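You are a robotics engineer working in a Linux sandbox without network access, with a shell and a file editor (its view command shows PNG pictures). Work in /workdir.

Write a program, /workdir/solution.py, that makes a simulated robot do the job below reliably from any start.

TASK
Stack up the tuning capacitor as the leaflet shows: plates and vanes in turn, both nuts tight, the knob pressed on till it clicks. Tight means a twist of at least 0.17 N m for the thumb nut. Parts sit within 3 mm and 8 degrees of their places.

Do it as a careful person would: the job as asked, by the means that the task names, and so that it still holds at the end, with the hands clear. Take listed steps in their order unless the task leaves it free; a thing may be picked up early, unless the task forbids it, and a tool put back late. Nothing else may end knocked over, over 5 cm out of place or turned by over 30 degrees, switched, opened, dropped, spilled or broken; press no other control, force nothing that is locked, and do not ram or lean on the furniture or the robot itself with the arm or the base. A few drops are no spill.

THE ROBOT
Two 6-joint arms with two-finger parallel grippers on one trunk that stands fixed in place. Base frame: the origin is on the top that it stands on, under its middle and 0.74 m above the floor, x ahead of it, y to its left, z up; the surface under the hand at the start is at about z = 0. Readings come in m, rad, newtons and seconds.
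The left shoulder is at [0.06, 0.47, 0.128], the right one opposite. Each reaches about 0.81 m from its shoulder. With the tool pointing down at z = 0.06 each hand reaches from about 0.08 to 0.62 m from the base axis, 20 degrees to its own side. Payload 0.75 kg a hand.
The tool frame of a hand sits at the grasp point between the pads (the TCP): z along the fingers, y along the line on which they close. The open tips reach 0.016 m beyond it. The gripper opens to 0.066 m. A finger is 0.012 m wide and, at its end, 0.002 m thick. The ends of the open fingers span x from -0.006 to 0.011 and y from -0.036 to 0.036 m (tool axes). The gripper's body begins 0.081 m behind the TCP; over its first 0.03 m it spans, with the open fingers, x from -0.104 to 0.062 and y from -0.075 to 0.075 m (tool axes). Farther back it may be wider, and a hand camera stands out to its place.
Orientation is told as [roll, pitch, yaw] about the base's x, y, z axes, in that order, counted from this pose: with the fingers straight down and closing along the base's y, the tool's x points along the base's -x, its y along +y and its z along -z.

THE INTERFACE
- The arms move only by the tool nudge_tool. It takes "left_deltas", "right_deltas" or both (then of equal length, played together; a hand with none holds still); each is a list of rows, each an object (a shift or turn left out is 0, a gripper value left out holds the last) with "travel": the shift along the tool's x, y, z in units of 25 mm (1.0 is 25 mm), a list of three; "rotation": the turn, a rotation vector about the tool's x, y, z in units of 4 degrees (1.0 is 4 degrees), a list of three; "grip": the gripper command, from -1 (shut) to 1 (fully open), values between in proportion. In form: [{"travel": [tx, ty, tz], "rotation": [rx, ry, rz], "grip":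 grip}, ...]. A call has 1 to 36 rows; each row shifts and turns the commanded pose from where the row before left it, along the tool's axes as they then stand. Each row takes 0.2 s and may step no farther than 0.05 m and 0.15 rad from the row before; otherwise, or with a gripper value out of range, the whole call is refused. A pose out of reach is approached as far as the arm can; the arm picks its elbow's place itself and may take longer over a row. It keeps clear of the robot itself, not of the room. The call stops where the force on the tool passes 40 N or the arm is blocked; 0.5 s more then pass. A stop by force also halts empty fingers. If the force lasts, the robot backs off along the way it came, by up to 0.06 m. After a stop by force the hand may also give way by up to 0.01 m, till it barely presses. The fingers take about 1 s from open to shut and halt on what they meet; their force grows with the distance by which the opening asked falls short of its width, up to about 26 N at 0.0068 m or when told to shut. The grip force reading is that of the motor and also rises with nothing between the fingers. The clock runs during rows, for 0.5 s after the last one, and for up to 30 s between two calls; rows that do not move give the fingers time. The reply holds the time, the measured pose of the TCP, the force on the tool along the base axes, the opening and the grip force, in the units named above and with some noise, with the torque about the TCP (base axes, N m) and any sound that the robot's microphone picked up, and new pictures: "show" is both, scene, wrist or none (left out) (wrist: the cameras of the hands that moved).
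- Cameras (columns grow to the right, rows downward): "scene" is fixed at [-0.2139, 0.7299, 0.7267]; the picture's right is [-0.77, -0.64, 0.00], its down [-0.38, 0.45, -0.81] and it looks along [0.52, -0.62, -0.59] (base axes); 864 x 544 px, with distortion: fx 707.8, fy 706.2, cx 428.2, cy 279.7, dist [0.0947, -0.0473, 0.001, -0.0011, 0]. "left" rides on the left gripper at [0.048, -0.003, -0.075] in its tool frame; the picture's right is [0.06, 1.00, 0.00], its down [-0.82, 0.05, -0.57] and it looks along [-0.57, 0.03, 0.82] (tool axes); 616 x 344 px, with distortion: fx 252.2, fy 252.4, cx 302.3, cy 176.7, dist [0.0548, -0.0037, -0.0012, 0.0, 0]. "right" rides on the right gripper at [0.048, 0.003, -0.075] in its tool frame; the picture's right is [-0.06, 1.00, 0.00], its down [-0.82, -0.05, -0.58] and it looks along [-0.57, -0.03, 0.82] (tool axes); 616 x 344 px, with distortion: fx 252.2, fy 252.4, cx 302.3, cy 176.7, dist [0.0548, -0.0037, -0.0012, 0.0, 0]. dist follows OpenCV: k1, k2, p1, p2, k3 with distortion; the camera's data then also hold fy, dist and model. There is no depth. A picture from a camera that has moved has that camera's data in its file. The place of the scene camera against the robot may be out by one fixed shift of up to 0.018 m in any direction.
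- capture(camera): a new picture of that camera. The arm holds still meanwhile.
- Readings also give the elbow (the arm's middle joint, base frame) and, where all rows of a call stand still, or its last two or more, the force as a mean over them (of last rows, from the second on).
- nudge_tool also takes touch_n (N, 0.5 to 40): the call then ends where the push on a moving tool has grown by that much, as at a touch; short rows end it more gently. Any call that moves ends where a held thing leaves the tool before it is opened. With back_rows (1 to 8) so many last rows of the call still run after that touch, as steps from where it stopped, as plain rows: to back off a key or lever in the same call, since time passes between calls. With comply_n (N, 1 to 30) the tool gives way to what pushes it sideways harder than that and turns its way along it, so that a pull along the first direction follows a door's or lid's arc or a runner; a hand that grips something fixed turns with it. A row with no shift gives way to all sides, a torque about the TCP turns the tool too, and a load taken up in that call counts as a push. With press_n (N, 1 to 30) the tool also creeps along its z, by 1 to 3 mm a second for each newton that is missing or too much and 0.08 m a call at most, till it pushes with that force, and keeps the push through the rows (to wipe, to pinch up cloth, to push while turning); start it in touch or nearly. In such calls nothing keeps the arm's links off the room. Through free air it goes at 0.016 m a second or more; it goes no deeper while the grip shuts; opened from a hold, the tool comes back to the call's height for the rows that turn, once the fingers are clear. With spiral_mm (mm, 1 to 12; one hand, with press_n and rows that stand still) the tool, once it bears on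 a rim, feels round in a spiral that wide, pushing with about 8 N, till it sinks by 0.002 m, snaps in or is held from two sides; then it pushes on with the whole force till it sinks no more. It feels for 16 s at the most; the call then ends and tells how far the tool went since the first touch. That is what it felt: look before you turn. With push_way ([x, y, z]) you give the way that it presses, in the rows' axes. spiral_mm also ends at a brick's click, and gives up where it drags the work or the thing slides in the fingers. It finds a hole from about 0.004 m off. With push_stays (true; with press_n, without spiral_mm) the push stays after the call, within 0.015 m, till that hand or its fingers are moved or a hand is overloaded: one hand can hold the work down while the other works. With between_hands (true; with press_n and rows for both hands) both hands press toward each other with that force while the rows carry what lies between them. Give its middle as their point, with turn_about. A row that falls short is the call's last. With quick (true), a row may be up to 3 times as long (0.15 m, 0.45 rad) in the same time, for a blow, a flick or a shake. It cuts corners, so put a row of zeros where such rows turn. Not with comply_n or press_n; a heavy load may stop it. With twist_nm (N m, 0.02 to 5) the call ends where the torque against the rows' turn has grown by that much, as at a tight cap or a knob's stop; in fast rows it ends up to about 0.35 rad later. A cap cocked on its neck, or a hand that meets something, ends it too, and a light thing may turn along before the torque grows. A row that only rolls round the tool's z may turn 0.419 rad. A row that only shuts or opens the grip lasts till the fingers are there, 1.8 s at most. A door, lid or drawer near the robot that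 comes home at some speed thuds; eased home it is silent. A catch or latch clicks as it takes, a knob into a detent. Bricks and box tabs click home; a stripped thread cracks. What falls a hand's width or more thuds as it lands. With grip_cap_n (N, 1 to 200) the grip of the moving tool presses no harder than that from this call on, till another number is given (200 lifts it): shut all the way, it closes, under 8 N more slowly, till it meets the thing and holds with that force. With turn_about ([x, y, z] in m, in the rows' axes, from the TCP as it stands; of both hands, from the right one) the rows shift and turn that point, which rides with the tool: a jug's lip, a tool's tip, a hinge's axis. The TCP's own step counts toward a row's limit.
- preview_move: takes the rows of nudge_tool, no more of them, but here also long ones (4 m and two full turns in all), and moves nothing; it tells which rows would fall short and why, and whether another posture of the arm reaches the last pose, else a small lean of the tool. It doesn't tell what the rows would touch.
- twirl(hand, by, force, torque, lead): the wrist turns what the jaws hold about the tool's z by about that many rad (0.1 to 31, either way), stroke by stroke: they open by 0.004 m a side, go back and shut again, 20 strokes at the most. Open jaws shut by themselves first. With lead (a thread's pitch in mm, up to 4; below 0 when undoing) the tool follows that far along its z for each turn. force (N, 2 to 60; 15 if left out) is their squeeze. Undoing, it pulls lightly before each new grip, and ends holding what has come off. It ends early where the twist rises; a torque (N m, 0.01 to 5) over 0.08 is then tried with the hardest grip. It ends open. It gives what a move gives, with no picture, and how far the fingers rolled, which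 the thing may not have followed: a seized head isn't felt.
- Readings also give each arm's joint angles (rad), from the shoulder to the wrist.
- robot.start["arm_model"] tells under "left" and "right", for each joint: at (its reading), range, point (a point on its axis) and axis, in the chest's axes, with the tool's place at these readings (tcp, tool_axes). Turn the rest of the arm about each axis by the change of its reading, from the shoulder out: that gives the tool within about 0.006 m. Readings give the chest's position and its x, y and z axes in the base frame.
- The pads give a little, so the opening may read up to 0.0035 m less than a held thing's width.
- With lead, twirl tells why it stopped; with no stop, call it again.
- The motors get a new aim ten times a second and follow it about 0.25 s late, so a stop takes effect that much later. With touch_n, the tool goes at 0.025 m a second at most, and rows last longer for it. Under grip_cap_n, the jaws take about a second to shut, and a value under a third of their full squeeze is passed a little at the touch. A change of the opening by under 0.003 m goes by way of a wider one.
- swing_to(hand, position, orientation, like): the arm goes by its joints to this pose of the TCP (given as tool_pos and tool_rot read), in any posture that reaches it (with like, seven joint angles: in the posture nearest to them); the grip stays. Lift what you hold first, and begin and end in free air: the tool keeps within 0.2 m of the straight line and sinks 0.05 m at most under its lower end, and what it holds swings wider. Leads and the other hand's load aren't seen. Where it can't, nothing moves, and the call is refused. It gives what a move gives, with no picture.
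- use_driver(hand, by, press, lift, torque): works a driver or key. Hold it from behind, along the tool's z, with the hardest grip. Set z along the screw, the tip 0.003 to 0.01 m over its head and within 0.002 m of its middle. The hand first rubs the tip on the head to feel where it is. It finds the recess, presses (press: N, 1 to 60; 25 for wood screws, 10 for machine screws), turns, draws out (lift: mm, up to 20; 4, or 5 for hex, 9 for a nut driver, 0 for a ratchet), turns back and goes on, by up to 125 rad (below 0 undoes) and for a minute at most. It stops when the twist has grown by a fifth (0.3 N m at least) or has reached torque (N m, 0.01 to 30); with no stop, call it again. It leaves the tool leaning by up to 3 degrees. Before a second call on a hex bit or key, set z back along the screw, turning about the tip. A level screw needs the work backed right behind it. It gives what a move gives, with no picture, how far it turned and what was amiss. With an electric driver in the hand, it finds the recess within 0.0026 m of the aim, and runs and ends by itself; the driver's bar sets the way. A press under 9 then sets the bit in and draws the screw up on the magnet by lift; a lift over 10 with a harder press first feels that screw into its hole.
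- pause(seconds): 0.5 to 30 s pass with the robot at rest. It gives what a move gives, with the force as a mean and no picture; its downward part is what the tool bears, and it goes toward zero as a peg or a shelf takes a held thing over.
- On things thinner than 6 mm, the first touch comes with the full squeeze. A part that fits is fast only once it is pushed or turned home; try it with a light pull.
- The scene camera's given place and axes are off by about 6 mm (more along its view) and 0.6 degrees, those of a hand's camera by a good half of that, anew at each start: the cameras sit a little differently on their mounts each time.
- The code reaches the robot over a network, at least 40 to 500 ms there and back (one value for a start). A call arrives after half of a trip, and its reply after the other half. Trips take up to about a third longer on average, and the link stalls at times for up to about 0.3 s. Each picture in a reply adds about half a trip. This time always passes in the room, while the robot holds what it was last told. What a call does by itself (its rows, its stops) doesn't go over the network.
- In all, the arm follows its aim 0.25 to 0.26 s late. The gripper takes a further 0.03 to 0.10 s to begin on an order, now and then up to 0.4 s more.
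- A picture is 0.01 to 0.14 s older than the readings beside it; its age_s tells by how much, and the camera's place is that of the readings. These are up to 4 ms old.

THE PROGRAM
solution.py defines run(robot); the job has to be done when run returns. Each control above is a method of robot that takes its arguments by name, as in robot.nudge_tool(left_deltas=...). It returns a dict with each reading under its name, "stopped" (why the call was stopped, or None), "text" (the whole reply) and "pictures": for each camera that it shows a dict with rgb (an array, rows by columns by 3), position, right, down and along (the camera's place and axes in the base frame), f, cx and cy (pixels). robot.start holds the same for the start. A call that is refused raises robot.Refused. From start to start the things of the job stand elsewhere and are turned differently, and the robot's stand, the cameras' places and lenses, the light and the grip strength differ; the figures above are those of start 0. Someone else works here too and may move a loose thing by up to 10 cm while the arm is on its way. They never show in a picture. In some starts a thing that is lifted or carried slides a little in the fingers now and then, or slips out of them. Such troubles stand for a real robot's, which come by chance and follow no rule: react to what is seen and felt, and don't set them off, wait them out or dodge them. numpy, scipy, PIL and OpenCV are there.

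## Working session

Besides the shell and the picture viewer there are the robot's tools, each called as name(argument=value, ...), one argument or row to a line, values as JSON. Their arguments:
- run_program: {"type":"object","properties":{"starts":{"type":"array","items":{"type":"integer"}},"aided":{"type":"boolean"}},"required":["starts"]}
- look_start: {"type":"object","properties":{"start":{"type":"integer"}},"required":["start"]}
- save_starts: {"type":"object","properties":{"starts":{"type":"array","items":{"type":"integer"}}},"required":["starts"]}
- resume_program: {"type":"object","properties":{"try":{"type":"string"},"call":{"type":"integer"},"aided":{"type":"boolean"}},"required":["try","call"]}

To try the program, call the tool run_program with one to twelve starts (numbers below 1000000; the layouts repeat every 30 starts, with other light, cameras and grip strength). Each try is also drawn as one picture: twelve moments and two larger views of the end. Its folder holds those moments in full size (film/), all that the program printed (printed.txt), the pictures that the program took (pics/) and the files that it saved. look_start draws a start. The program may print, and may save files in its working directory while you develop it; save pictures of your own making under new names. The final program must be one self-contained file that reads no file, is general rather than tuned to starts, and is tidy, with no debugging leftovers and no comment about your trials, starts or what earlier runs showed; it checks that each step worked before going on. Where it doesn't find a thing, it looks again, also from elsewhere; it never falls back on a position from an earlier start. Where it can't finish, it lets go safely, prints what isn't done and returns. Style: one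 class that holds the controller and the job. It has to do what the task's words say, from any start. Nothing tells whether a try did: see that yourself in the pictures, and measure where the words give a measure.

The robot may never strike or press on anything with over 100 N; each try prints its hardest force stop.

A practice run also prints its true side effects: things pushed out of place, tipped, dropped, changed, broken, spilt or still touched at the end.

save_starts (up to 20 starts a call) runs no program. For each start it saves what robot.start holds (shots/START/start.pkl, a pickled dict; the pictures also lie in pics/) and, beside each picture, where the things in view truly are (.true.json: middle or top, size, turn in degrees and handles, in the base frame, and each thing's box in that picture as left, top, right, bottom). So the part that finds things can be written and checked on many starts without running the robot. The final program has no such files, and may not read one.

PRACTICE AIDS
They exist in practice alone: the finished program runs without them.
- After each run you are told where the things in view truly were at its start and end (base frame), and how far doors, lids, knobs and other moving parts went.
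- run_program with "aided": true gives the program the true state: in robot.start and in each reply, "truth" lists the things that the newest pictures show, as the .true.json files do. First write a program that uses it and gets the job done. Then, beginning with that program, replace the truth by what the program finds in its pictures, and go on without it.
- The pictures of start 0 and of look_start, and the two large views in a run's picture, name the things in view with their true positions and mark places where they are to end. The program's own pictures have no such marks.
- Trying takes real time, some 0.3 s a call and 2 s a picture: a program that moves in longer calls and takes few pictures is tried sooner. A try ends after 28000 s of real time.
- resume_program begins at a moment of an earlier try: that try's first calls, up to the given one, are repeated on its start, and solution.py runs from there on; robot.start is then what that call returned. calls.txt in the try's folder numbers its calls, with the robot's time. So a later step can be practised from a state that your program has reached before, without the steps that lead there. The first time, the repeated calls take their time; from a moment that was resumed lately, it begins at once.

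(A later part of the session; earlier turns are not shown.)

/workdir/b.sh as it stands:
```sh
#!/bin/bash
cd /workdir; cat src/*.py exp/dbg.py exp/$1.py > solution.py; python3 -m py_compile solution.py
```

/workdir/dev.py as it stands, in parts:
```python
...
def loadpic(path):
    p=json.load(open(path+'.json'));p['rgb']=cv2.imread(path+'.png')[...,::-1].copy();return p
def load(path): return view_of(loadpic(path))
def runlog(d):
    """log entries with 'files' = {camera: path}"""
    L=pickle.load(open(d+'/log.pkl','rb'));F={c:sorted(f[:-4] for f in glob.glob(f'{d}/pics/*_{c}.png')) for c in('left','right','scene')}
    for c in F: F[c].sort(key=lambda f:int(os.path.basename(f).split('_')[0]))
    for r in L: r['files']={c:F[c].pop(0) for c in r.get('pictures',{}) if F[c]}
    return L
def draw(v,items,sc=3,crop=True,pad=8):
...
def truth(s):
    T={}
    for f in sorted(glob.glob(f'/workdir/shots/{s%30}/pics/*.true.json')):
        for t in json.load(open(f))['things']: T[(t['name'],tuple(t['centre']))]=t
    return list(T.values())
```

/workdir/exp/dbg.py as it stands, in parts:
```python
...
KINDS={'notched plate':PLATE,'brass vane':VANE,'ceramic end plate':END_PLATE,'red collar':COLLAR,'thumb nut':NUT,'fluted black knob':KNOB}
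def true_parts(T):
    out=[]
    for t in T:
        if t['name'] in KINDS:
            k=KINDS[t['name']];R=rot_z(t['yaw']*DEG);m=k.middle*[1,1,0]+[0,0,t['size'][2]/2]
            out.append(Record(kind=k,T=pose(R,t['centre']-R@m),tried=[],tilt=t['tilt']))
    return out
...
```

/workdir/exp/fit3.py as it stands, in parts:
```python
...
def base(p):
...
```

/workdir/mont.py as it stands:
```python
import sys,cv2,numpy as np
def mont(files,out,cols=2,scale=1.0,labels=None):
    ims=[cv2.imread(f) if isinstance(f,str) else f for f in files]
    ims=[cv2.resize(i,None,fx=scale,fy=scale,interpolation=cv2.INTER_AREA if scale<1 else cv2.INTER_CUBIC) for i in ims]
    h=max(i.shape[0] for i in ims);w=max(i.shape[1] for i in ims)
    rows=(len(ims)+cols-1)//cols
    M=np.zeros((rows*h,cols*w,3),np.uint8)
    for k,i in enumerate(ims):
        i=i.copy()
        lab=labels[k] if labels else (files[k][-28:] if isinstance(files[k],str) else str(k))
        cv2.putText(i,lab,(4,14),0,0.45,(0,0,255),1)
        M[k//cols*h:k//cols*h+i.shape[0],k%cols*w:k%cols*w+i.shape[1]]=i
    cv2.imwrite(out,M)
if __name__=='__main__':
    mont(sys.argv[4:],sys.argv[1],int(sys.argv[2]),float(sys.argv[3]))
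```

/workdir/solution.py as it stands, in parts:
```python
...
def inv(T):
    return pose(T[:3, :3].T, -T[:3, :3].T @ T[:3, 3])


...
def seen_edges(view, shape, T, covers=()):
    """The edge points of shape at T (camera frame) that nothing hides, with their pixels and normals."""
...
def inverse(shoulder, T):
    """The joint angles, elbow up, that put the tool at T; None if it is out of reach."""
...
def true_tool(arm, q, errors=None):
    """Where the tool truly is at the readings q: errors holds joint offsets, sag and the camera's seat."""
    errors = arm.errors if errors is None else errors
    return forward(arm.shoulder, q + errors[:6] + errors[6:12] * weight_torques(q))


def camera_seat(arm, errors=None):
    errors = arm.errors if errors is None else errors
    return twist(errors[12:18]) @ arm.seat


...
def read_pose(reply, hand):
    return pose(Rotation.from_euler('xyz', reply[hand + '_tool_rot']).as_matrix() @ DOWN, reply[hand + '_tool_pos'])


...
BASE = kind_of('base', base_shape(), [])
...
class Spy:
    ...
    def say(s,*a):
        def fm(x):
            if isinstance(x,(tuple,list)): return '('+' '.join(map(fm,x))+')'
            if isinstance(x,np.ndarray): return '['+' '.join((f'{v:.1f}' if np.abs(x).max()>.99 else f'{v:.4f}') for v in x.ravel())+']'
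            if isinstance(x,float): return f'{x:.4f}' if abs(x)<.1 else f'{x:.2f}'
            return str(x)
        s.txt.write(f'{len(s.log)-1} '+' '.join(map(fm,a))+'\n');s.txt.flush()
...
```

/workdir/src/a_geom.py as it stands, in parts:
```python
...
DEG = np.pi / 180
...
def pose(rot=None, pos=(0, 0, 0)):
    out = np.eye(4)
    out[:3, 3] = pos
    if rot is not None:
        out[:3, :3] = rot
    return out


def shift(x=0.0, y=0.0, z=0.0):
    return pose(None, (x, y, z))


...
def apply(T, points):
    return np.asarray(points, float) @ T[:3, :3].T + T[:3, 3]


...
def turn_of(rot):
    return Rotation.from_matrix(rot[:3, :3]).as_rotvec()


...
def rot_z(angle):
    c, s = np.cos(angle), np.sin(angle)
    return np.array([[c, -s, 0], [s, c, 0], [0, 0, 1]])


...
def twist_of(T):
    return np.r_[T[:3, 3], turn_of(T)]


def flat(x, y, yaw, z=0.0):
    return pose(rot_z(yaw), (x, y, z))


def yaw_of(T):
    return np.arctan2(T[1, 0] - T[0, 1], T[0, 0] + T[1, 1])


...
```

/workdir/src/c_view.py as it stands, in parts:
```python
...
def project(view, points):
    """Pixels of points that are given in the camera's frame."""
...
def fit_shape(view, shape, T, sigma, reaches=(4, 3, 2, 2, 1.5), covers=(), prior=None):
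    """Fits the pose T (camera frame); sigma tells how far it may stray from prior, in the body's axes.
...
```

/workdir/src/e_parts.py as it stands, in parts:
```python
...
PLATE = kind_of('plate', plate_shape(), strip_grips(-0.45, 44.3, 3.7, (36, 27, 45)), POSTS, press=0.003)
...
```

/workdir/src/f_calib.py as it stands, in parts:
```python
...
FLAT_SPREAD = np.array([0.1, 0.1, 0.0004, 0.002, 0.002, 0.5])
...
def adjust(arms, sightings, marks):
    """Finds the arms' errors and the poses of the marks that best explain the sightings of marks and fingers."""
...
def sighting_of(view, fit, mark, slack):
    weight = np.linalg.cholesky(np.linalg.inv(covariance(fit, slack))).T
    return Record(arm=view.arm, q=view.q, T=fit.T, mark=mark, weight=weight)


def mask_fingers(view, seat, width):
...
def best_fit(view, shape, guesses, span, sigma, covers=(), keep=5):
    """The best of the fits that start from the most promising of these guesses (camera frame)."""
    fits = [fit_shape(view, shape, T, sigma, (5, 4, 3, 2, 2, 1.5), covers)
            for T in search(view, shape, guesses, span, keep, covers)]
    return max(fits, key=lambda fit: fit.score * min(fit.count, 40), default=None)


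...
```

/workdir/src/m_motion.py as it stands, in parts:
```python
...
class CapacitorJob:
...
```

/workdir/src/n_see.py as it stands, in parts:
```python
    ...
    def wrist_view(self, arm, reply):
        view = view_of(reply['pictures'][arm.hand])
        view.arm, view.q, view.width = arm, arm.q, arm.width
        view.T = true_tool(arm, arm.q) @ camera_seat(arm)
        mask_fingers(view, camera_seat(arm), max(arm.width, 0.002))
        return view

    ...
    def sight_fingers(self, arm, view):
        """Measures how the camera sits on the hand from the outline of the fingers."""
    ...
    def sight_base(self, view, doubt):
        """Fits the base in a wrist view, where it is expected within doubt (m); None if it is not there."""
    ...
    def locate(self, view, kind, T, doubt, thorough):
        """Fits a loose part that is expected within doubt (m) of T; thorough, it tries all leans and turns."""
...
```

```bash
cd /workdir; for d in runs/006* runs/007* runs/011*; do echo $d; ls -l --time-style=full-iso $d | awk '{print $7,$9}' | tr '\n' ' '; ls -lt --time-style=full-iso $d/pics | awk '{print $7,$9}' | sed -n '2p;$p' | tr '\n' ' '; echo; done; head -50 runs/011_start20/calls.txt | cut -c1-150; tail -3 runs/006_start12/calls.txt | cut -c1-100
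```

```text
runs/006_start12
  00:00:00.000000000 calls.txt 18:40:37.251102798 film 00:00:00.000000000 film.png 18:40:13.051103872 log.pkl 18:40:07.296606112 pics 18:40:13.035103873 printed.txt 18:34:44.981119857 solution.py 00:00:00.000000000 000_left.json 00:00:00.000000000 102_scene.png 
runs/006_start20
  00:00:00.000000000 calls.txt 18:41:55.983099302 film 00:00:00.000000000 film.png 18:41:40.939099970 log.pkl 18:41:33.123702294 pics 18:41:40.923099971 printed.txt 18:34:43.973372266 solution.py 00:00:00.000000000 000_left.json 00:00:00.000000000 125_scene.png 
runs/006_start22
  00:00:00.000000000 calls.txt 18:42:09.639098696 film 00:00:00.000000000 film.png 18:41:47.703099670 log.pkl 18:41:40.203605631 pics 18:41:47.687099671 printed.txt 18:34:44.396898257 solution.py 00:00:00.000000000 000_left.json 00:00:00.000000000 127_scene.png 
runs/007_start9
  00:00:00.000000000 calls.txt 19:09:36.347025591 film 00:00:00.000000000 film.png 19:09:22.139026222 log.pkl 19:06:35.572956198 pics 19:09:19.627026334 printed.txt 19:06:33.966902766 solution.py 00:00:00.000000000 000_left.json 00:00:00.000000000 000_scene.png 
runs/011_start20
  00:00:00.000000000 calls.txt 19:29:50.126971706 film 00:00:00.000000000 film.png 19:29:23.482972889 log.pkl 19:29:19.328032660 pics 19:22:26.121400738 printed.txt 19:22:24.748095363 solution.py 19:29:23.474972889 trace.txt 00:00:00.000000000 000_left.json 00:00:00.000000000 143_left.png 
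1 0.9 s swing_to
2 3.8 s nudge_tool
3 4.8 s swing_to
4 5.7 s swing_to
5 8.8 s nudge_tool
6 9.8 s swing_to
7 10.1 s capture
8 14.0 s nudge_tool
9 22.2 s nudge_tool
10 31.5 s nudge_tool
11 38.1 s nudge_tool
12 46.2 s nudge_tool
13 50.9 s nudge_tool
14 59.8 s nudge_tool
15 62.0 s nudge_tool
16 67.8 s nudge_tool
17 71.2 s nudge_tool
18 73.7 s nudge_tool
19 76.1 s nudge_tool
20 78.5 s nudge_tool
21 80.7 s nudge_tool
22 82.1 s nudge_tool
23 84.9 s nudge_tool
24 87.9 s nudge_tool
25 89.5 s nudge_tool
26 90.5 s nudge_tool
27 93.3 s nudge_tool
28 95.8 s nudge_tool
29 98.2 s nudge_tool
30 100.7 s nudge_tool
31 103.0 s nudge_tool
32 105.4 s nudge_tool
33 107.8 s nudge_tool
34 110.8 s nudge_tool
35 111.8 s nudge_tool
36 114.4 s nudge_tool
37 116.8 s nudge_tool
38 119.2 s nudge_tool
39 121.6 s nudge_tool
40 124.0 s nudge_tool
41 126.9 s nudge_tool
42 127.9 s nudge_tool
43 130.5 s nudge_tool
44 132.9 s nudge_tool
45 135.3 s nudge_tool
46 137.7 s nudge_tool
47 140.7 s nudge_tool
48 141.7 s nudge_tool
49 144.2 s nudge_tool
50 146.6 s nudge_tool
75 271.8 s nudge_tool
76 273.9 s nudge_tool
77 275.7 s nudge_tool
```

View /workdir/runs/011_start20/film.png

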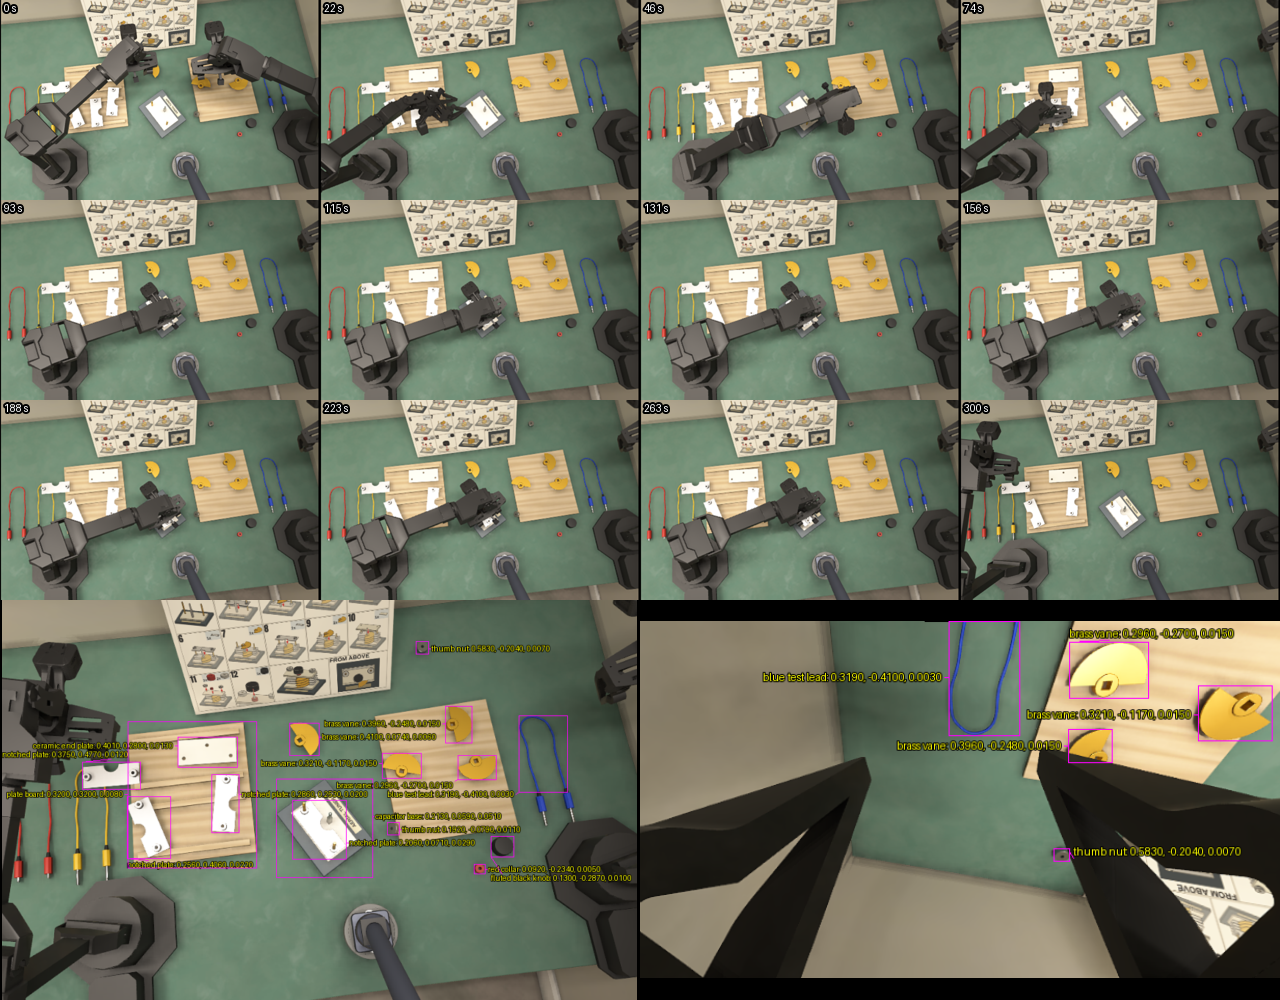

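```bash
cd /workdir
python3 - <<'E'
exec(open('dev.py').read())
L=runlog('runs/011_start20');im=[]
for i in (8,9,11,12,13,15,110,113):
  r=L[i]
  if not r['files']: r=[x for x in L if x['files'].get('left')][-1]
  v=load(r['files']['left']);st=L[20]['state'];seat=inv(read_pose(L[0],'left'))@load(L[0]['files']['left']).T
  arm=Record(shoulder=np.array([.06,.47,.128]),errors=st['errors']['left'],seat=seat);q=inverse(arm.shoulder,read_pose(r,'left'))
  T=inv(true_tool(arm,q)@camera_seat(arm))@st['base']
  if i in(9,12,13,113):
    a=draw(v,[(BASE.shape,T)],3,True,10);u=seen_edges(v,BASE.shape,T)[1];p=np.maximum((u.min(0)-10)*3,0).astype(int);b=cv2.resize(v.rgb[...,::-1],None,fx=3,fy=3,interpolation=cv2.INTER_CUBIC)[p[1]:p[1]+a.shape[0],p[0]:p[0]+a.shape[1]]
    im+=[b[:600,:850]]
mont(im,'tmp/m1.png',2,1)
E
```

```text
(no output)
```

View /workdir/tmp/m1.png

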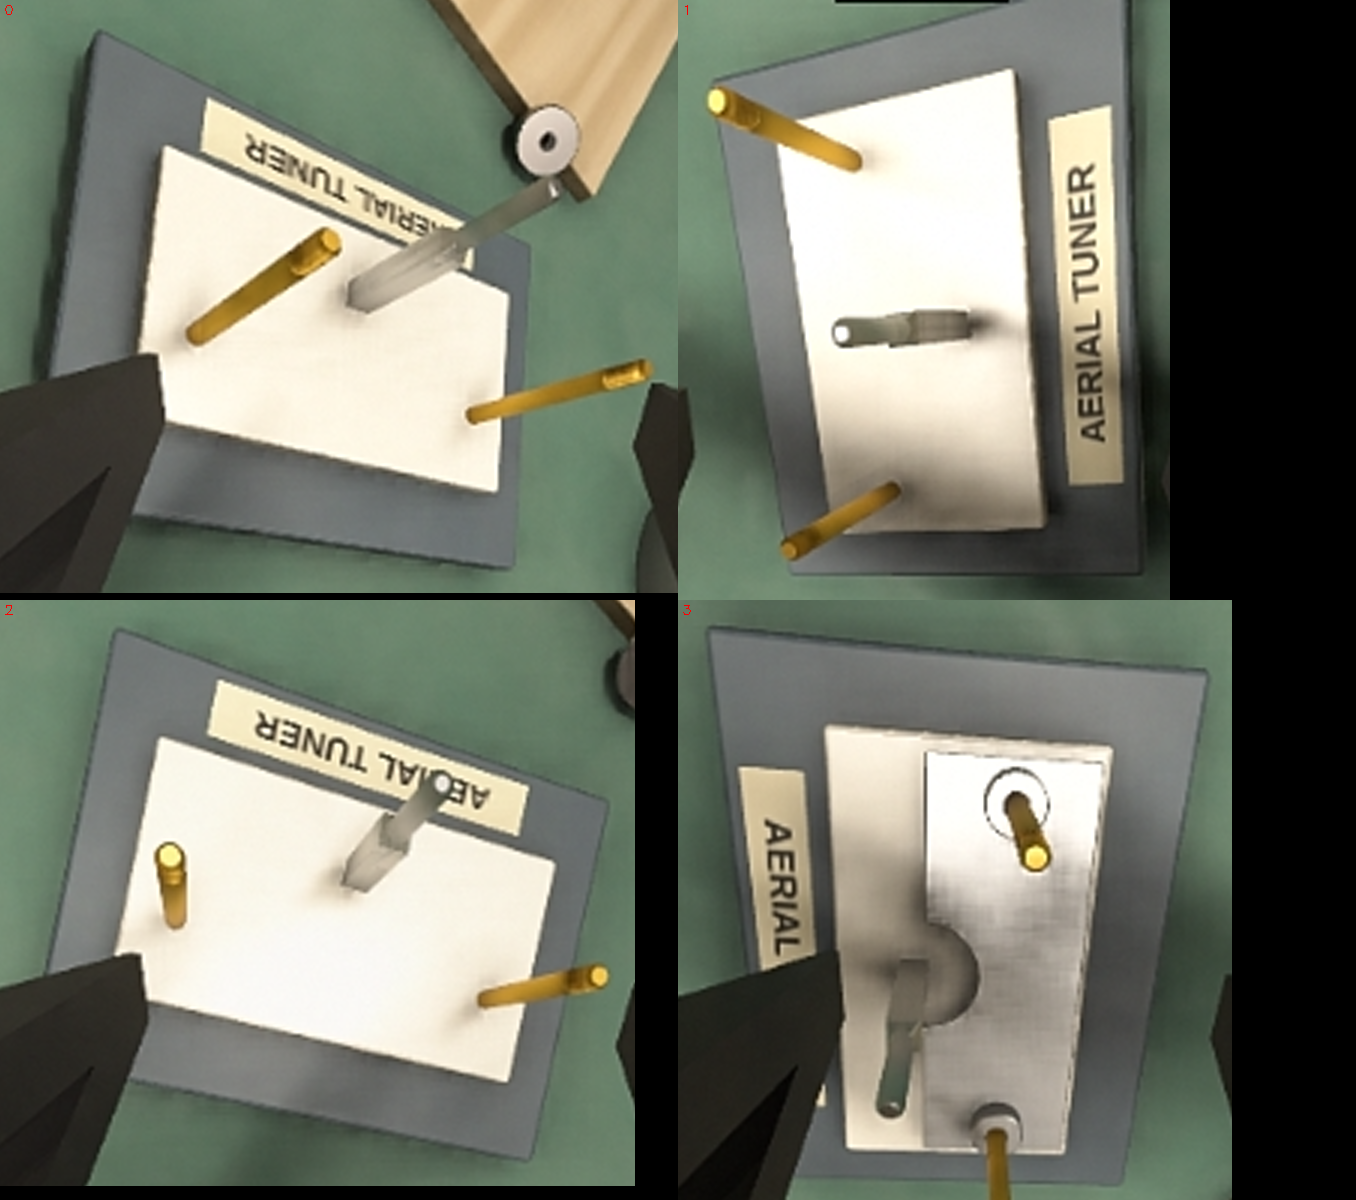

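```bash
cd /workdir && cat > tmp/c3.py <<'E'
exec(open('dev.py').read())
L=runlog('runs/011_start20');seat=inv(read_pose(L[0],'left'))@load(L[0]['files']['left']).T;st=L[20]['state']
arm=Record(shoulder=np.array([.06,.47,.128]),errors=st['errors']['left'],seat=seat)
def V(r):
    v=load(r['files']['left']);v.q=inverse(arm.shoulder,read_pose(r,'left'));v.T=true_tool(arm,v.q)@camera_seat(arm);mask_fingers(v,camera_seat(arm),r['left_grip_width']);return v
r=[x for x in L if x['files'].get('left')][-1];v=V(r);T=inv(v.T)@st['base']
fb=fit_shape(v,BASE.shape,T,[.01]*3+[.1]*3);print(fb.score,twist_of(inv(T)@fb.T)*1e3)
fp=best_fit(v,PLATE.shape,[fb.T@shift(0,.01375,z) for z in(.016,.019,.023,.027)],4,[.01]*3+[.1]*3,[(BASE.shape,fb.T)]);print(fp.score,twist_of(inv(fb.T)@fp.T)*1e3)
H=L[110]['state']['load']['left'][1];print('in hand',twist_of(H)*1e3)
im=[draw(v,[(BASE.shape,fb.T),(PLATE.shape,fp.T)],4)]
v=V(L[109]);T=inv(v.T)@st['base'];im.append(draw(v,[(BASE.shape,T,[(PLATE.shape,inv(camera_seat(arm))@H)]),(PLATE.shape,inv(camera_seat(arm))@H)],3))
mont(im,'tmp/m1.png',2,1)
E
python3 tmp/c3.py
```

```text
0.8512174040619128 [ 0.4864  0.1722 -0.0483  1.8222  1.6538 -1.0245]
0.8087583507900152 [-0.8283 14.5163 22.5047 78.1334 47.6836  4.7282]
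in hand [ -33.6023    0.2702   10.7312   -7.2494 3021.1877   80.8471]
```

View /workdir/tmp/m1.png

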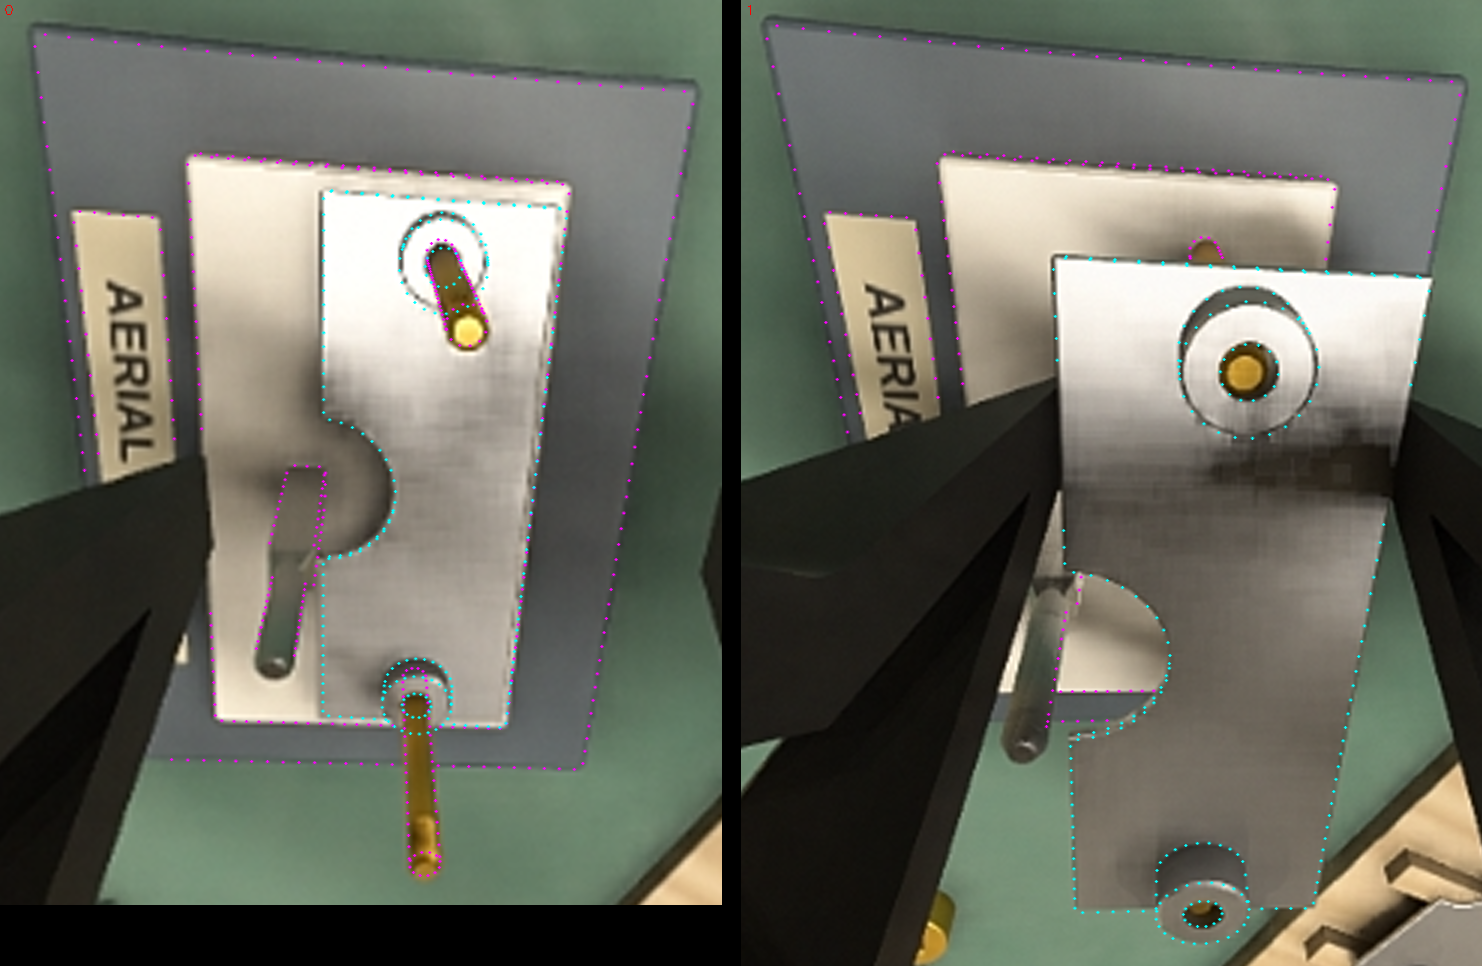

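```bash
cd /workdir
cat > tmp/c4.py <<'E'
exec(open('dev.py').read())
L=runlog('runs/011_start20');seat=inv(read_pose(L[0],'left'))@load(L[0]['files']['left']).T;st=L[20]['state']
arm=Record(hand='left',shoulder=np.array([.06,.47,.128]),errors=st['errors']['left'],seat=seat);other=Record(hand='right',errors=np.zeros(18),seat=seat)
print(arm.errors*1e3,turn_of(st['base']@pose(rot_z(-yaw_of(st['base']))))*1e3)
def V(r):
    v=load(r['files']['left']);v.arm=arm;v.q=inverse(arm.shoulder,read_pose(r,'left'));v.T=true_tool(arm,v.q)@camera_seat(arm);mask_fingers(v,camera_seat(arm),r['left_grip_width']);return v
for i,r in enumerate(L):
    if i and r['files'].get('left') and (i<16 or i>25):
        v=V(r);T=inv(v.T)@st['base'];ld=r['state']['load']['left'];cov=[]
        if ld: fp=fit_shape(v,PLATE.shape,inv(camera_seat(arm))@L[i+1]['state']['load']['left'][1],[.003]*3+[.1]*3);cov=[(PLATE.shape,fp.T)]
        fb=fit_shape(v,BASE.shape,T,[.01]*3+[.1]*3,covers=cov);s=np.sqrt(np.diag(np.linalg.inv(fb.information)))
        print(i,round(fb.score,2),(twist_of(inv(T)@fb.T@shift(z=.087))*1e3).round(1),(s*1e3).round(1),'holes',((apply(inv(fb.T)@fp.T,PLATE.holes)-PLATE.holes-[0,.01375,.0872]).ravel()*1e3).round(1) if ld else v.q.round(2))
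        if i>60: break
E
python3 tmp/c4.py
```

```text
[ -0.0064  15.6412   7.2192  28.5764   8.2204 -28.0466   0.      -0.394   -1.5095   1.306    1.8699   0.       3.7844  -1.1141  -0.7058  -4.4188   6.3396  -7.3815] [-0.7556  7.5246 -0.    ]
8 0.81 [ 0.5 -0.3 86.8  2.2  5.6 -0.9] [0.1 0.1 0.2 2.4 1.6 1.4] holes [-1.21  0.19  1.57 -0.    1.38  0.01]
9 0.83 [-0.2  0.6 87.5  3.1 -4.2  4.3] [0.1 0.1 0.2 1.9 1.8 1.2] holes [-0.77 -0.24  2.43 -1.33  0.6  -2.1 ]
11 0.78 [ 0.1 -1.1 87.2  5.6  2.9 -2.1] [0.1 0.2 0.2 2.1 1.6 1.4] holes [-1.71 -0.21  2.46  1.3   0.63  2.57]
12 0.86 [ 0.6  0.3 87.1 -2.5  6.5 -2.8] [0.1 0.1 0.2 2.5 1.3 1.2] holes [-1.34  0.83  0.55  0.27  2.11  1.65]
13 0.91 [-0.1 -0.1 86.9  1.3  0.5 -0.3] [0.1 0.1 0.2 1.9 1.5 1.3] holes [-1.19 -0.23  2.17 -0.04  0.57  2.81]
15 0.89 [ 0.4 -0.2 87.1  1.4  3.8 -0.2] [0.1 0.1 0.2 2.  1.4 1.2] holes [-1.26 -0.24  2.19  0.03  0.56 -2.81]
26 0.93 [ 0.9  0.2 87.   1.6  3.4 -0.5] [0.1 0.1 0.2 1.7 2.8 1.6] holes [-1.2  1.4  5.6 -1.2  1.6  6.7]
33 0.91 [ 0.9 -0.  87.1  0.6  4.7 -2.3] [0.1 0.1 0.2 1.5 2.4 1.5] holes [  0.3   0.7 -10.    0.3   0.6  -9.6]
35 0.94 [ 0.9  0.2 87.3  0.8  1.5 -0.4] [0.1 0.1 0.2 1.8 3.  1.5] holes [0.7 0.5 9.5 0.7 0.3 8.9]
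40 0.92 [ 0.8  0.1 87.   0.8  4.4 -1.3] [0.1 0.1 0.2 1.6 2.4 1.6] holes [ 1.1  0.6 -8.6  1.   0.3 -6.2]
42 0.94 [ 0.9  0.  87.2  0.4  2.2  0.4] [0.1 0.1 0.2 1.6 2.9 1.5] holes [ 2.7  0.2  6.4  2.7 -0.4  8.3]
46 0.92 [ 0.9  0.  87.   1.4  3.8  0.1] [0.1 0.1 0.2 1.6 2.4 1.5] holes [  0.9   0.9 -11.3   0.7   0.5  -5.7]
48 0.94 [ 0.8  0.  87.3  2.2  3.6 -0.9] [0.1 0.1 0.2 1.8 2.9 1.5] holes [ 0.9  0.4  7.4  0.8  0.1 11.8]
52 0.95 [ 0.6  0.2 86.9  1.   5.9  0.2] [0.1 0.1 0.2 1.6 2.5 1.2] holes [  0.7   0.8 -10.3   0.7   0.9  -8.9]
54 0.93 [ 1.  -0.  87.   0.6  4.5 -0.3] [0.1 0.1 0.2 1.7 2.7 1.3] holes [ 0.8 -0.   7.   0.8 -0.2  7.5]
57 0.94 [ 0.6  0.3 87.2  0.4  2.8 -0.5] [0.1 0.1 0.2 1.5 2.5 1.2] holes [  0.7   0.8 -11.7   0.7   0.4 -10.8]
59 0.94 [ 0.8 -0.  87.4 -0.2  2.8 -0.3] [0.1 0.1 0.2 2.  2.8 1.3] holes [1.1 1.6 5.2 1.1 1.4 5.7]
65 0.93 [ 0.8  0.2 87.2  2.   3.4 -0.7] [0.1 0.1 0.2 1.5 2.5 1.1] holes [  1.2   0.6 -11.    1.2   0.2 -10.6]
```

```bash
cd /workdir && cat > tmp/c5.py <<'E'
exec(open('tmp/c4.py').read().split('for i,r in')[0]);im=[]
for i in (33,52,109,[k for k,x in enumerate(L) if x['files'].get('left')][-1]):
    r=L[i];v=V(r);T=inv(v.T)@st['base'];ld=r['state']['load']['left'];cov=[];it=[]
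    if ld: fp=fit_shape(v,PLATE.shape,inv(camera_seat(arm))@L[i+1]['state']['load']['left'][1],[.003]*3+[.1]*3);cov=[(PLATE.shape,fp.T)];it=[(PLATE.shape,fp.T)]
    fb=fit_shape(v,BASE.shape,T,[.01]*3+[.1]*3,covers=cov)
    a=draw(v,[(BASE.shape,fb.T)]+it,8,False)
    for p in((-.048,.01375,.0864),(.048,.01375,.0864),(0,-.01221,.095)):
        u=(project(v,apply(fb.T,p))*8).astype(int);im.append(cv2.copyMakeBorder(a,200,200,200,200,0)[u[1]+40:u[1]+340,u[0]+50:u[0]+350])
mont(im,'tmp/m1.png',6,1)
E
python3 tmp/c5.py
cat > tmp/c6.py <<'E'
exec(open('dev.py').read())
FLAT_SPREAD[3:5]=.02
for d in('runs/006_start12','runs/006_start22','runs/006_start20'):
    L=runlog(d);b=[t for t in [r for r in L if r['tag']=='scene'][0]['truth'] if t['name']=='capacitor base'][0];W=flat(*b['centre'][:2],b['yaw']*DEG)
    j=CapacitorJob.__new__(CapacitorJob);j.say=lambda *a:None;j.base=W;j.marks=[W];j.sightings=[];j.stack=[]
    j.arms=[Record(hand=h,shoulder=np.array([.06,.47*s,.128]),errors=np.zeros(18),seat=inv(read_pose(L[0],h))@load(L[0]['files'][h]).T) for h,s in(('left',1),('right',-1))]
    for a in j.arms:
        doubt=.025
        for r in L:
            if r['tag']=='base' and r['files'] and r['hand']==a.hand:
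                a.q=inverse(a.shoulder,read_pose(r,a.hand));a.width=.066;v=j.wrist_view(a,{'pictures':{a.hand:loadpic(r['files'][a.hand])}})
                if doubt>.006: j.sight_fingers(a,v)
                f=j.sight_base(v,doubt)
                if f: j.sightings.append(sighting_of(v,f,0,[.0003]*3+[.002]*3));j.marks=adjust(j.arms,j.sightings,j.marks);j.base=j.marks[0];doubt=max(.005,doubt/2.2)
        R=np.array([twist_of(inv(j.base)@true_tool(a,s.q)@camera_seat(a)@s.T@shift(z=.087))-[0,0,.087,0,0,0] for s in j.sightings if s.arm is a and s.mark==0])*1e3
        print(d,a.hand,len(R),'tilt',(turn_of(pose(rot_z(-yaw_of(j.base)))@j.base)*1e3).round(1),(twist_of(inv(W)@j.base)*1e3).round(1),'rms',R.std(0).round(2));print('   ',(a.errors*1e3).round(1))
E
python3 tmp/c6.py
```

```text
[ -0.0064  15.6412   7.2192  28.5764   8.2204 -28.0466   0.      -0.394   -1.5095   1.306    1.8699   0.       3.7844  -1.1141  -0.7058  -4.4188   6.3396  -7.3815] [-0.7556  7.5246 -0.    ]
runs/006_start12 left 12 tilt [-1.2  5.6 -0. ] [ 1.   2.2  0.  -1.2  5.6 -3. ] rms [0.1  0.21 0.25 2.59 1.89 0.86]
    [ -0.    8.5  -0.6 -14.9 -18.3 -30.1   0.   -0.3  -0.1   2.3  -2.4  -0.   -3.    2.4   1.5  -0.   -0.7  -0.5]
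runs/006_start12 right 4 tilt [ 3.1 -0.7  0. ] [ 1.6  4.6  0.2  3.1 -0.7  0.2] rms [0.01 0.15 0.2  1.3  0.87 0.93]
    [ -5.3  10.   -4.1 -12.3   3.7  31.8   0.   -0.6   0.   -1.4  -0.5  -0.   -5.4  -0.5   4.7  -2.1  -2.5   0.6]
runs/006_start22 left 7 tilt [5.5 1.8 0. ] [ 0.7  1.4 -0.   5.5  1.8  1. ] rms [0.14 0.3  0.25 2.99 1.4  1.  ]
    [  0.    7.3   4.   -4.  -12.4 -12.2  -0.   -1.1   0.2   6.3   2.8   0.    2.7   0.   -1.    2.8   6.1   3.5]
runs/006_start22 right 9 tilt [ 5.1  0.  -0. ] [-0.3  4.4  0.1  5.1  0.1  8.1] rms [0.31 0.35 0.45 2.46 2.73 0.25]
    [ 15.3  18.2  -6.9 -51.   -8.7 -27.4  -0.   -1.2  -0.1   1.3   4.9   0.    1.1   0.   -3.2   0.9   4.4   3.1]
runs/006_start20 left 12 tilt [ 6.5 14.5 -0. ] [ 0.8  3.   0.   6.5 14.5  2.5] rms [0.3  0.39 0.32 4.72 2.19 0.78]
    [  0.   14.    2.6  26.4   6.5 -35.4   0.   -0.1   0.3   2.7   3.9  -0.    4.1  -1.1  -1.   -3.2   5.8  -5.8]
runs/006_start20 right 8 tilt [ 8.1 13.4 -0. ] [-5.9  2.6 -0.3  8.2 13.3 -9.8] rms [0.37 0.44 0.35 5.19 2.98 1.6 ]
    [ 20.8  20.9   3.9 -58.4  14.2  -4.5   0.   -0.7  -0.6   6.1   1.3  -0.    0.3   2.   -0.5   6.    5.1  -0.5]
```

View /workdir/tmp/m1.png

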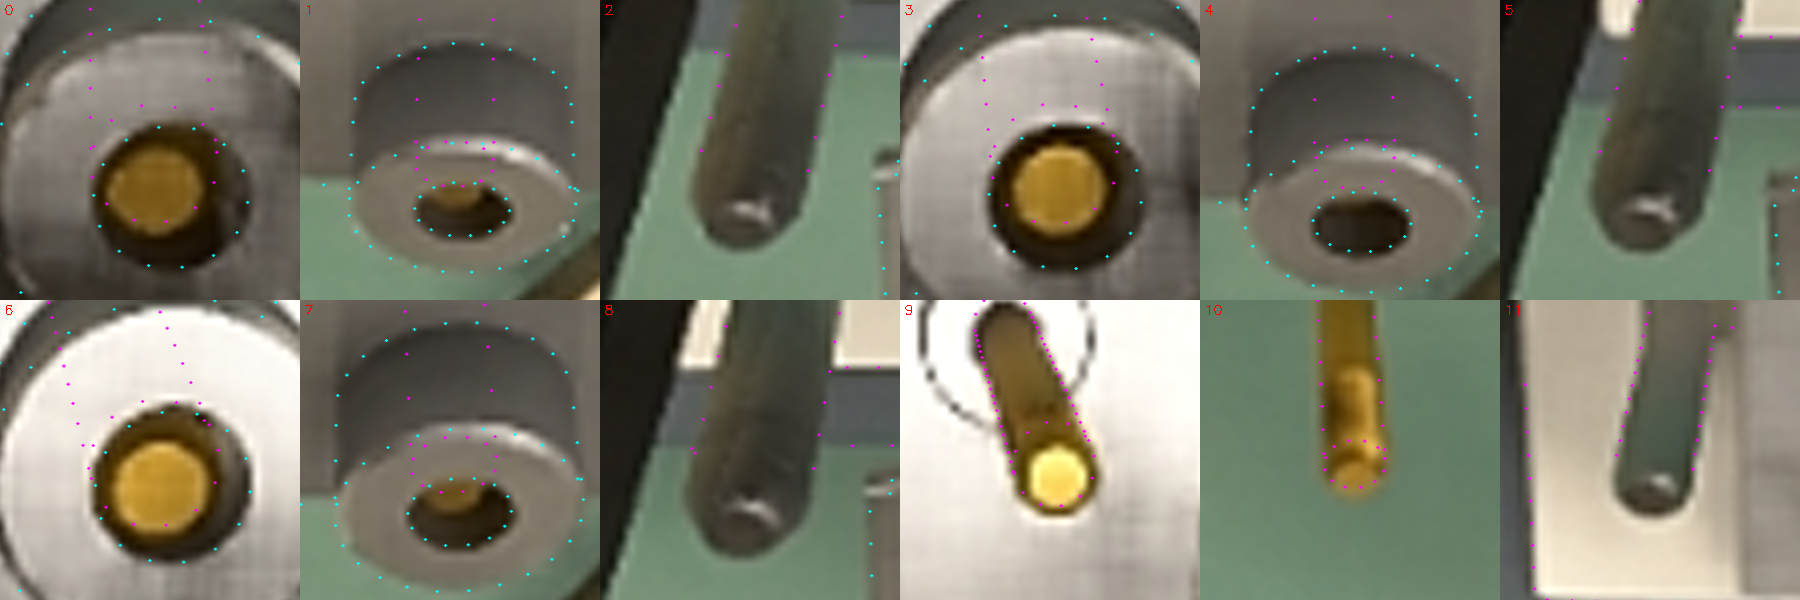

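```bash
cd /workdir && cat > tmp/c7.py <<'E'
exec(open('dev.py').read());exec(open('exp/dbg.py').read())
print([(s,t['size'],t['tilt'],t['foot_top_z']) for s in (0,5,12,20,22,27) for t in truth(s) if t['name']=='capacitor base'])
FLAT_SPREAD[3:5]=.02;OUT={}
for d in('runs/006_start12','runs/006_start22','runs/006_start20'):
    L=runlog(d);b=[t for t in [r for r in L if r['tag']=='scene'][0]['truth'] if t['name']=='capacitor base'][0];W=flat(*b['centre'][:2],b['yaw']*DEG)
    j=CapacitorJob.__new__(CapacitorJob);j.say=lambda *a:None;j.base=W;j.marks=[W];j.sightings=[];j.stack=[]
    j.arms=[Record(hand=h,shoulder=np.array([.06,.47*s,.128]),errors=np.zeros(18),seat=inv(read_pose(L[0],h))@load(L[0]['files'][h]).T) for h,s in(('left',1),('right',-1))]
    def V(a,r): a.q=inverse(a.shoulder,read_pose(r,a.hand));a.width=.066;return j.wrist_view(a,{'pictures':{a.hand:loadpic(r['files'][a.hand])}})
    for a in j.arms:
        doubt=.025
        for r in L:
            if r['tag']=='base' and r['files'] and r['hand']==a.hand:
                v=V(a,r)
                if doubt>.006: j.sight_fingers(a,v)
                f=j.sight_base(v,doubt)
                if f: j.sightings.append(sighting_of(v,f,0,[.0003]*3+[.002]*3));j.marks=adjust(j.arms,j.sightings,j.marks);j.base=j.marks[0];doubt=max(.005,doubt/2.2)
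    print(d,'base',(j.base[:3,3]-W[:3,3])*1e3,'normal',j.base[:3,2]*1e3);P=[]
    for a in j.arms:
        last=None
        for r in L:
            if r['tag'] in KINDS and r['files'] and r['hand']==a.hand and r['target']['tilt']==0 and not KINDS[r['tag']].round:
                p=true_parts([r['target']])[0];v=V(a,r);f=j.locate(v,p.kind,p.T,.008,False)
                if f and f.score>.6:
                    if r['target']!=last: print('\n  ',a.hand,p.kind.name,p.T[:3,3].round(3),end=' ');last=r['target']
                    print(np.r_[f.T[:3,3]-p.T[:3,3],f.T[:2,2]].__mul__(1e3).round(1),end=' ');P.append((a,v.q,inv(v.T)@f.T,p.T))
    print();OUT[d]=None
E
python3 tmp/c7.py
```

```text
[(0, [0.16, 0.124, 0.102], 0, [0.0, 0.102]), (5, [0.16, 0.124, 0.102], 0, [0.0, 0.102]), (12, [0.16, 0.124, 0.102], 0, [0.0, 0.102]), (20, [0.16, 0.124, 0.102], 0, [0.0, 0.102]), (22, [0.16, 0.124, 0.102], 0, [0.0, 0.102]), (27, [0.16, 0.124, 0.102], 0, [0.0, 0.102])]
runs/006_start12 base [ 4.5767 -1.6675  0.1912] normal [ -3.1112   0.7073 999.9949]

   left end plate [0.379 0.239 0.016] [  4.   -1.1  -4.7 -14.2  20. ] [ 4.1 -0.9 -4.  -5.7  2.3] [ 4.4 -0.4 -3.9 -3.2  2.1] [  3.7  -1.1  -3.4 -10.3   0.9] 
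   right vane [ 0.418 -0.157  0.009] [  3.4  -2.6  -4.  -11.   -4.3] [ 3.  -3.4 -3.2 -0.5  2.8] [ 2.7 -2.9 -2.8 -5.  -0.7] [ 3.  -3.5 -2.9 -0.7  2.6] 
   right vane [ 0.318 -0.19   0.009] [ 2.4 -1.8 -4.  -7.4  7.4] [ 2.5 -2.3 -3.2  3.5  8.2] [ 2.3 -1.9 -3.1 -6.1  3.8] [ 2.  -2.4 -2.9 -1.9  7.4] 
runs/006_start22 base [4.4115 0.073  0.0959] normal [ -5.1433   0.1843 999.9868]

   right vane [ 0.361 -0.303  0.009] [ 3.9 -0.6 -5.1 -2.7  6.5] [ 3.9 -0.9 -4.5  3.7  4.9] [ 3.2 -0.6 -3.8 -1.4  1.5] [ 3.6 -1.8 -3.8  7.   2.9] 
runs/006_start20 base [-6.3969 -0.7438 -0.3244] normal [ 15.6212  -0.5132 999.8778]

   left end plate [0.388 0.28  0.009] [-3.1 -1.6 -7.2 20.7 -2.2] [-2.8 -1.7 -7.1 21.5 -6.3] [-3.2 -1.3 -6.6 19.   2.3] [-3.6 -2.  -7.1 26.2 -1.3] 
   right vane [ 0.308 -0.113  0.009] [-5.8 -1.4 -6.5 22.1 -6.7] [-5.8 -1.3 -5.8 27.9 -0.3] [-6.8 -0.5 -5.7 20.5 -9.4] [-4.8 -1.9 -5.6 16.7 -4.3] 
   right vane [ 0.396 -0.234  0.009] [ -5.1  -1.2  -7.8  20.8 -19.6] [-4.9 -1.2 -7.7 25.4 -6.3] [-5.6 -1.  -7.2 13.2 -1.5] [-4.9 -2.1 -7.  19.1 -6.5] 
   right vane [ 0.31  -0.267  0.009] [-5.6 -0.8 -7.3 29.2 -9.4] [-5.4 -0.9 -6.4  4.4  2.1] [-6.6  0.4 -6.8 19.4 -3.5] [-5.2 -2.1 -6.3 10.6 -3.1] 
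```

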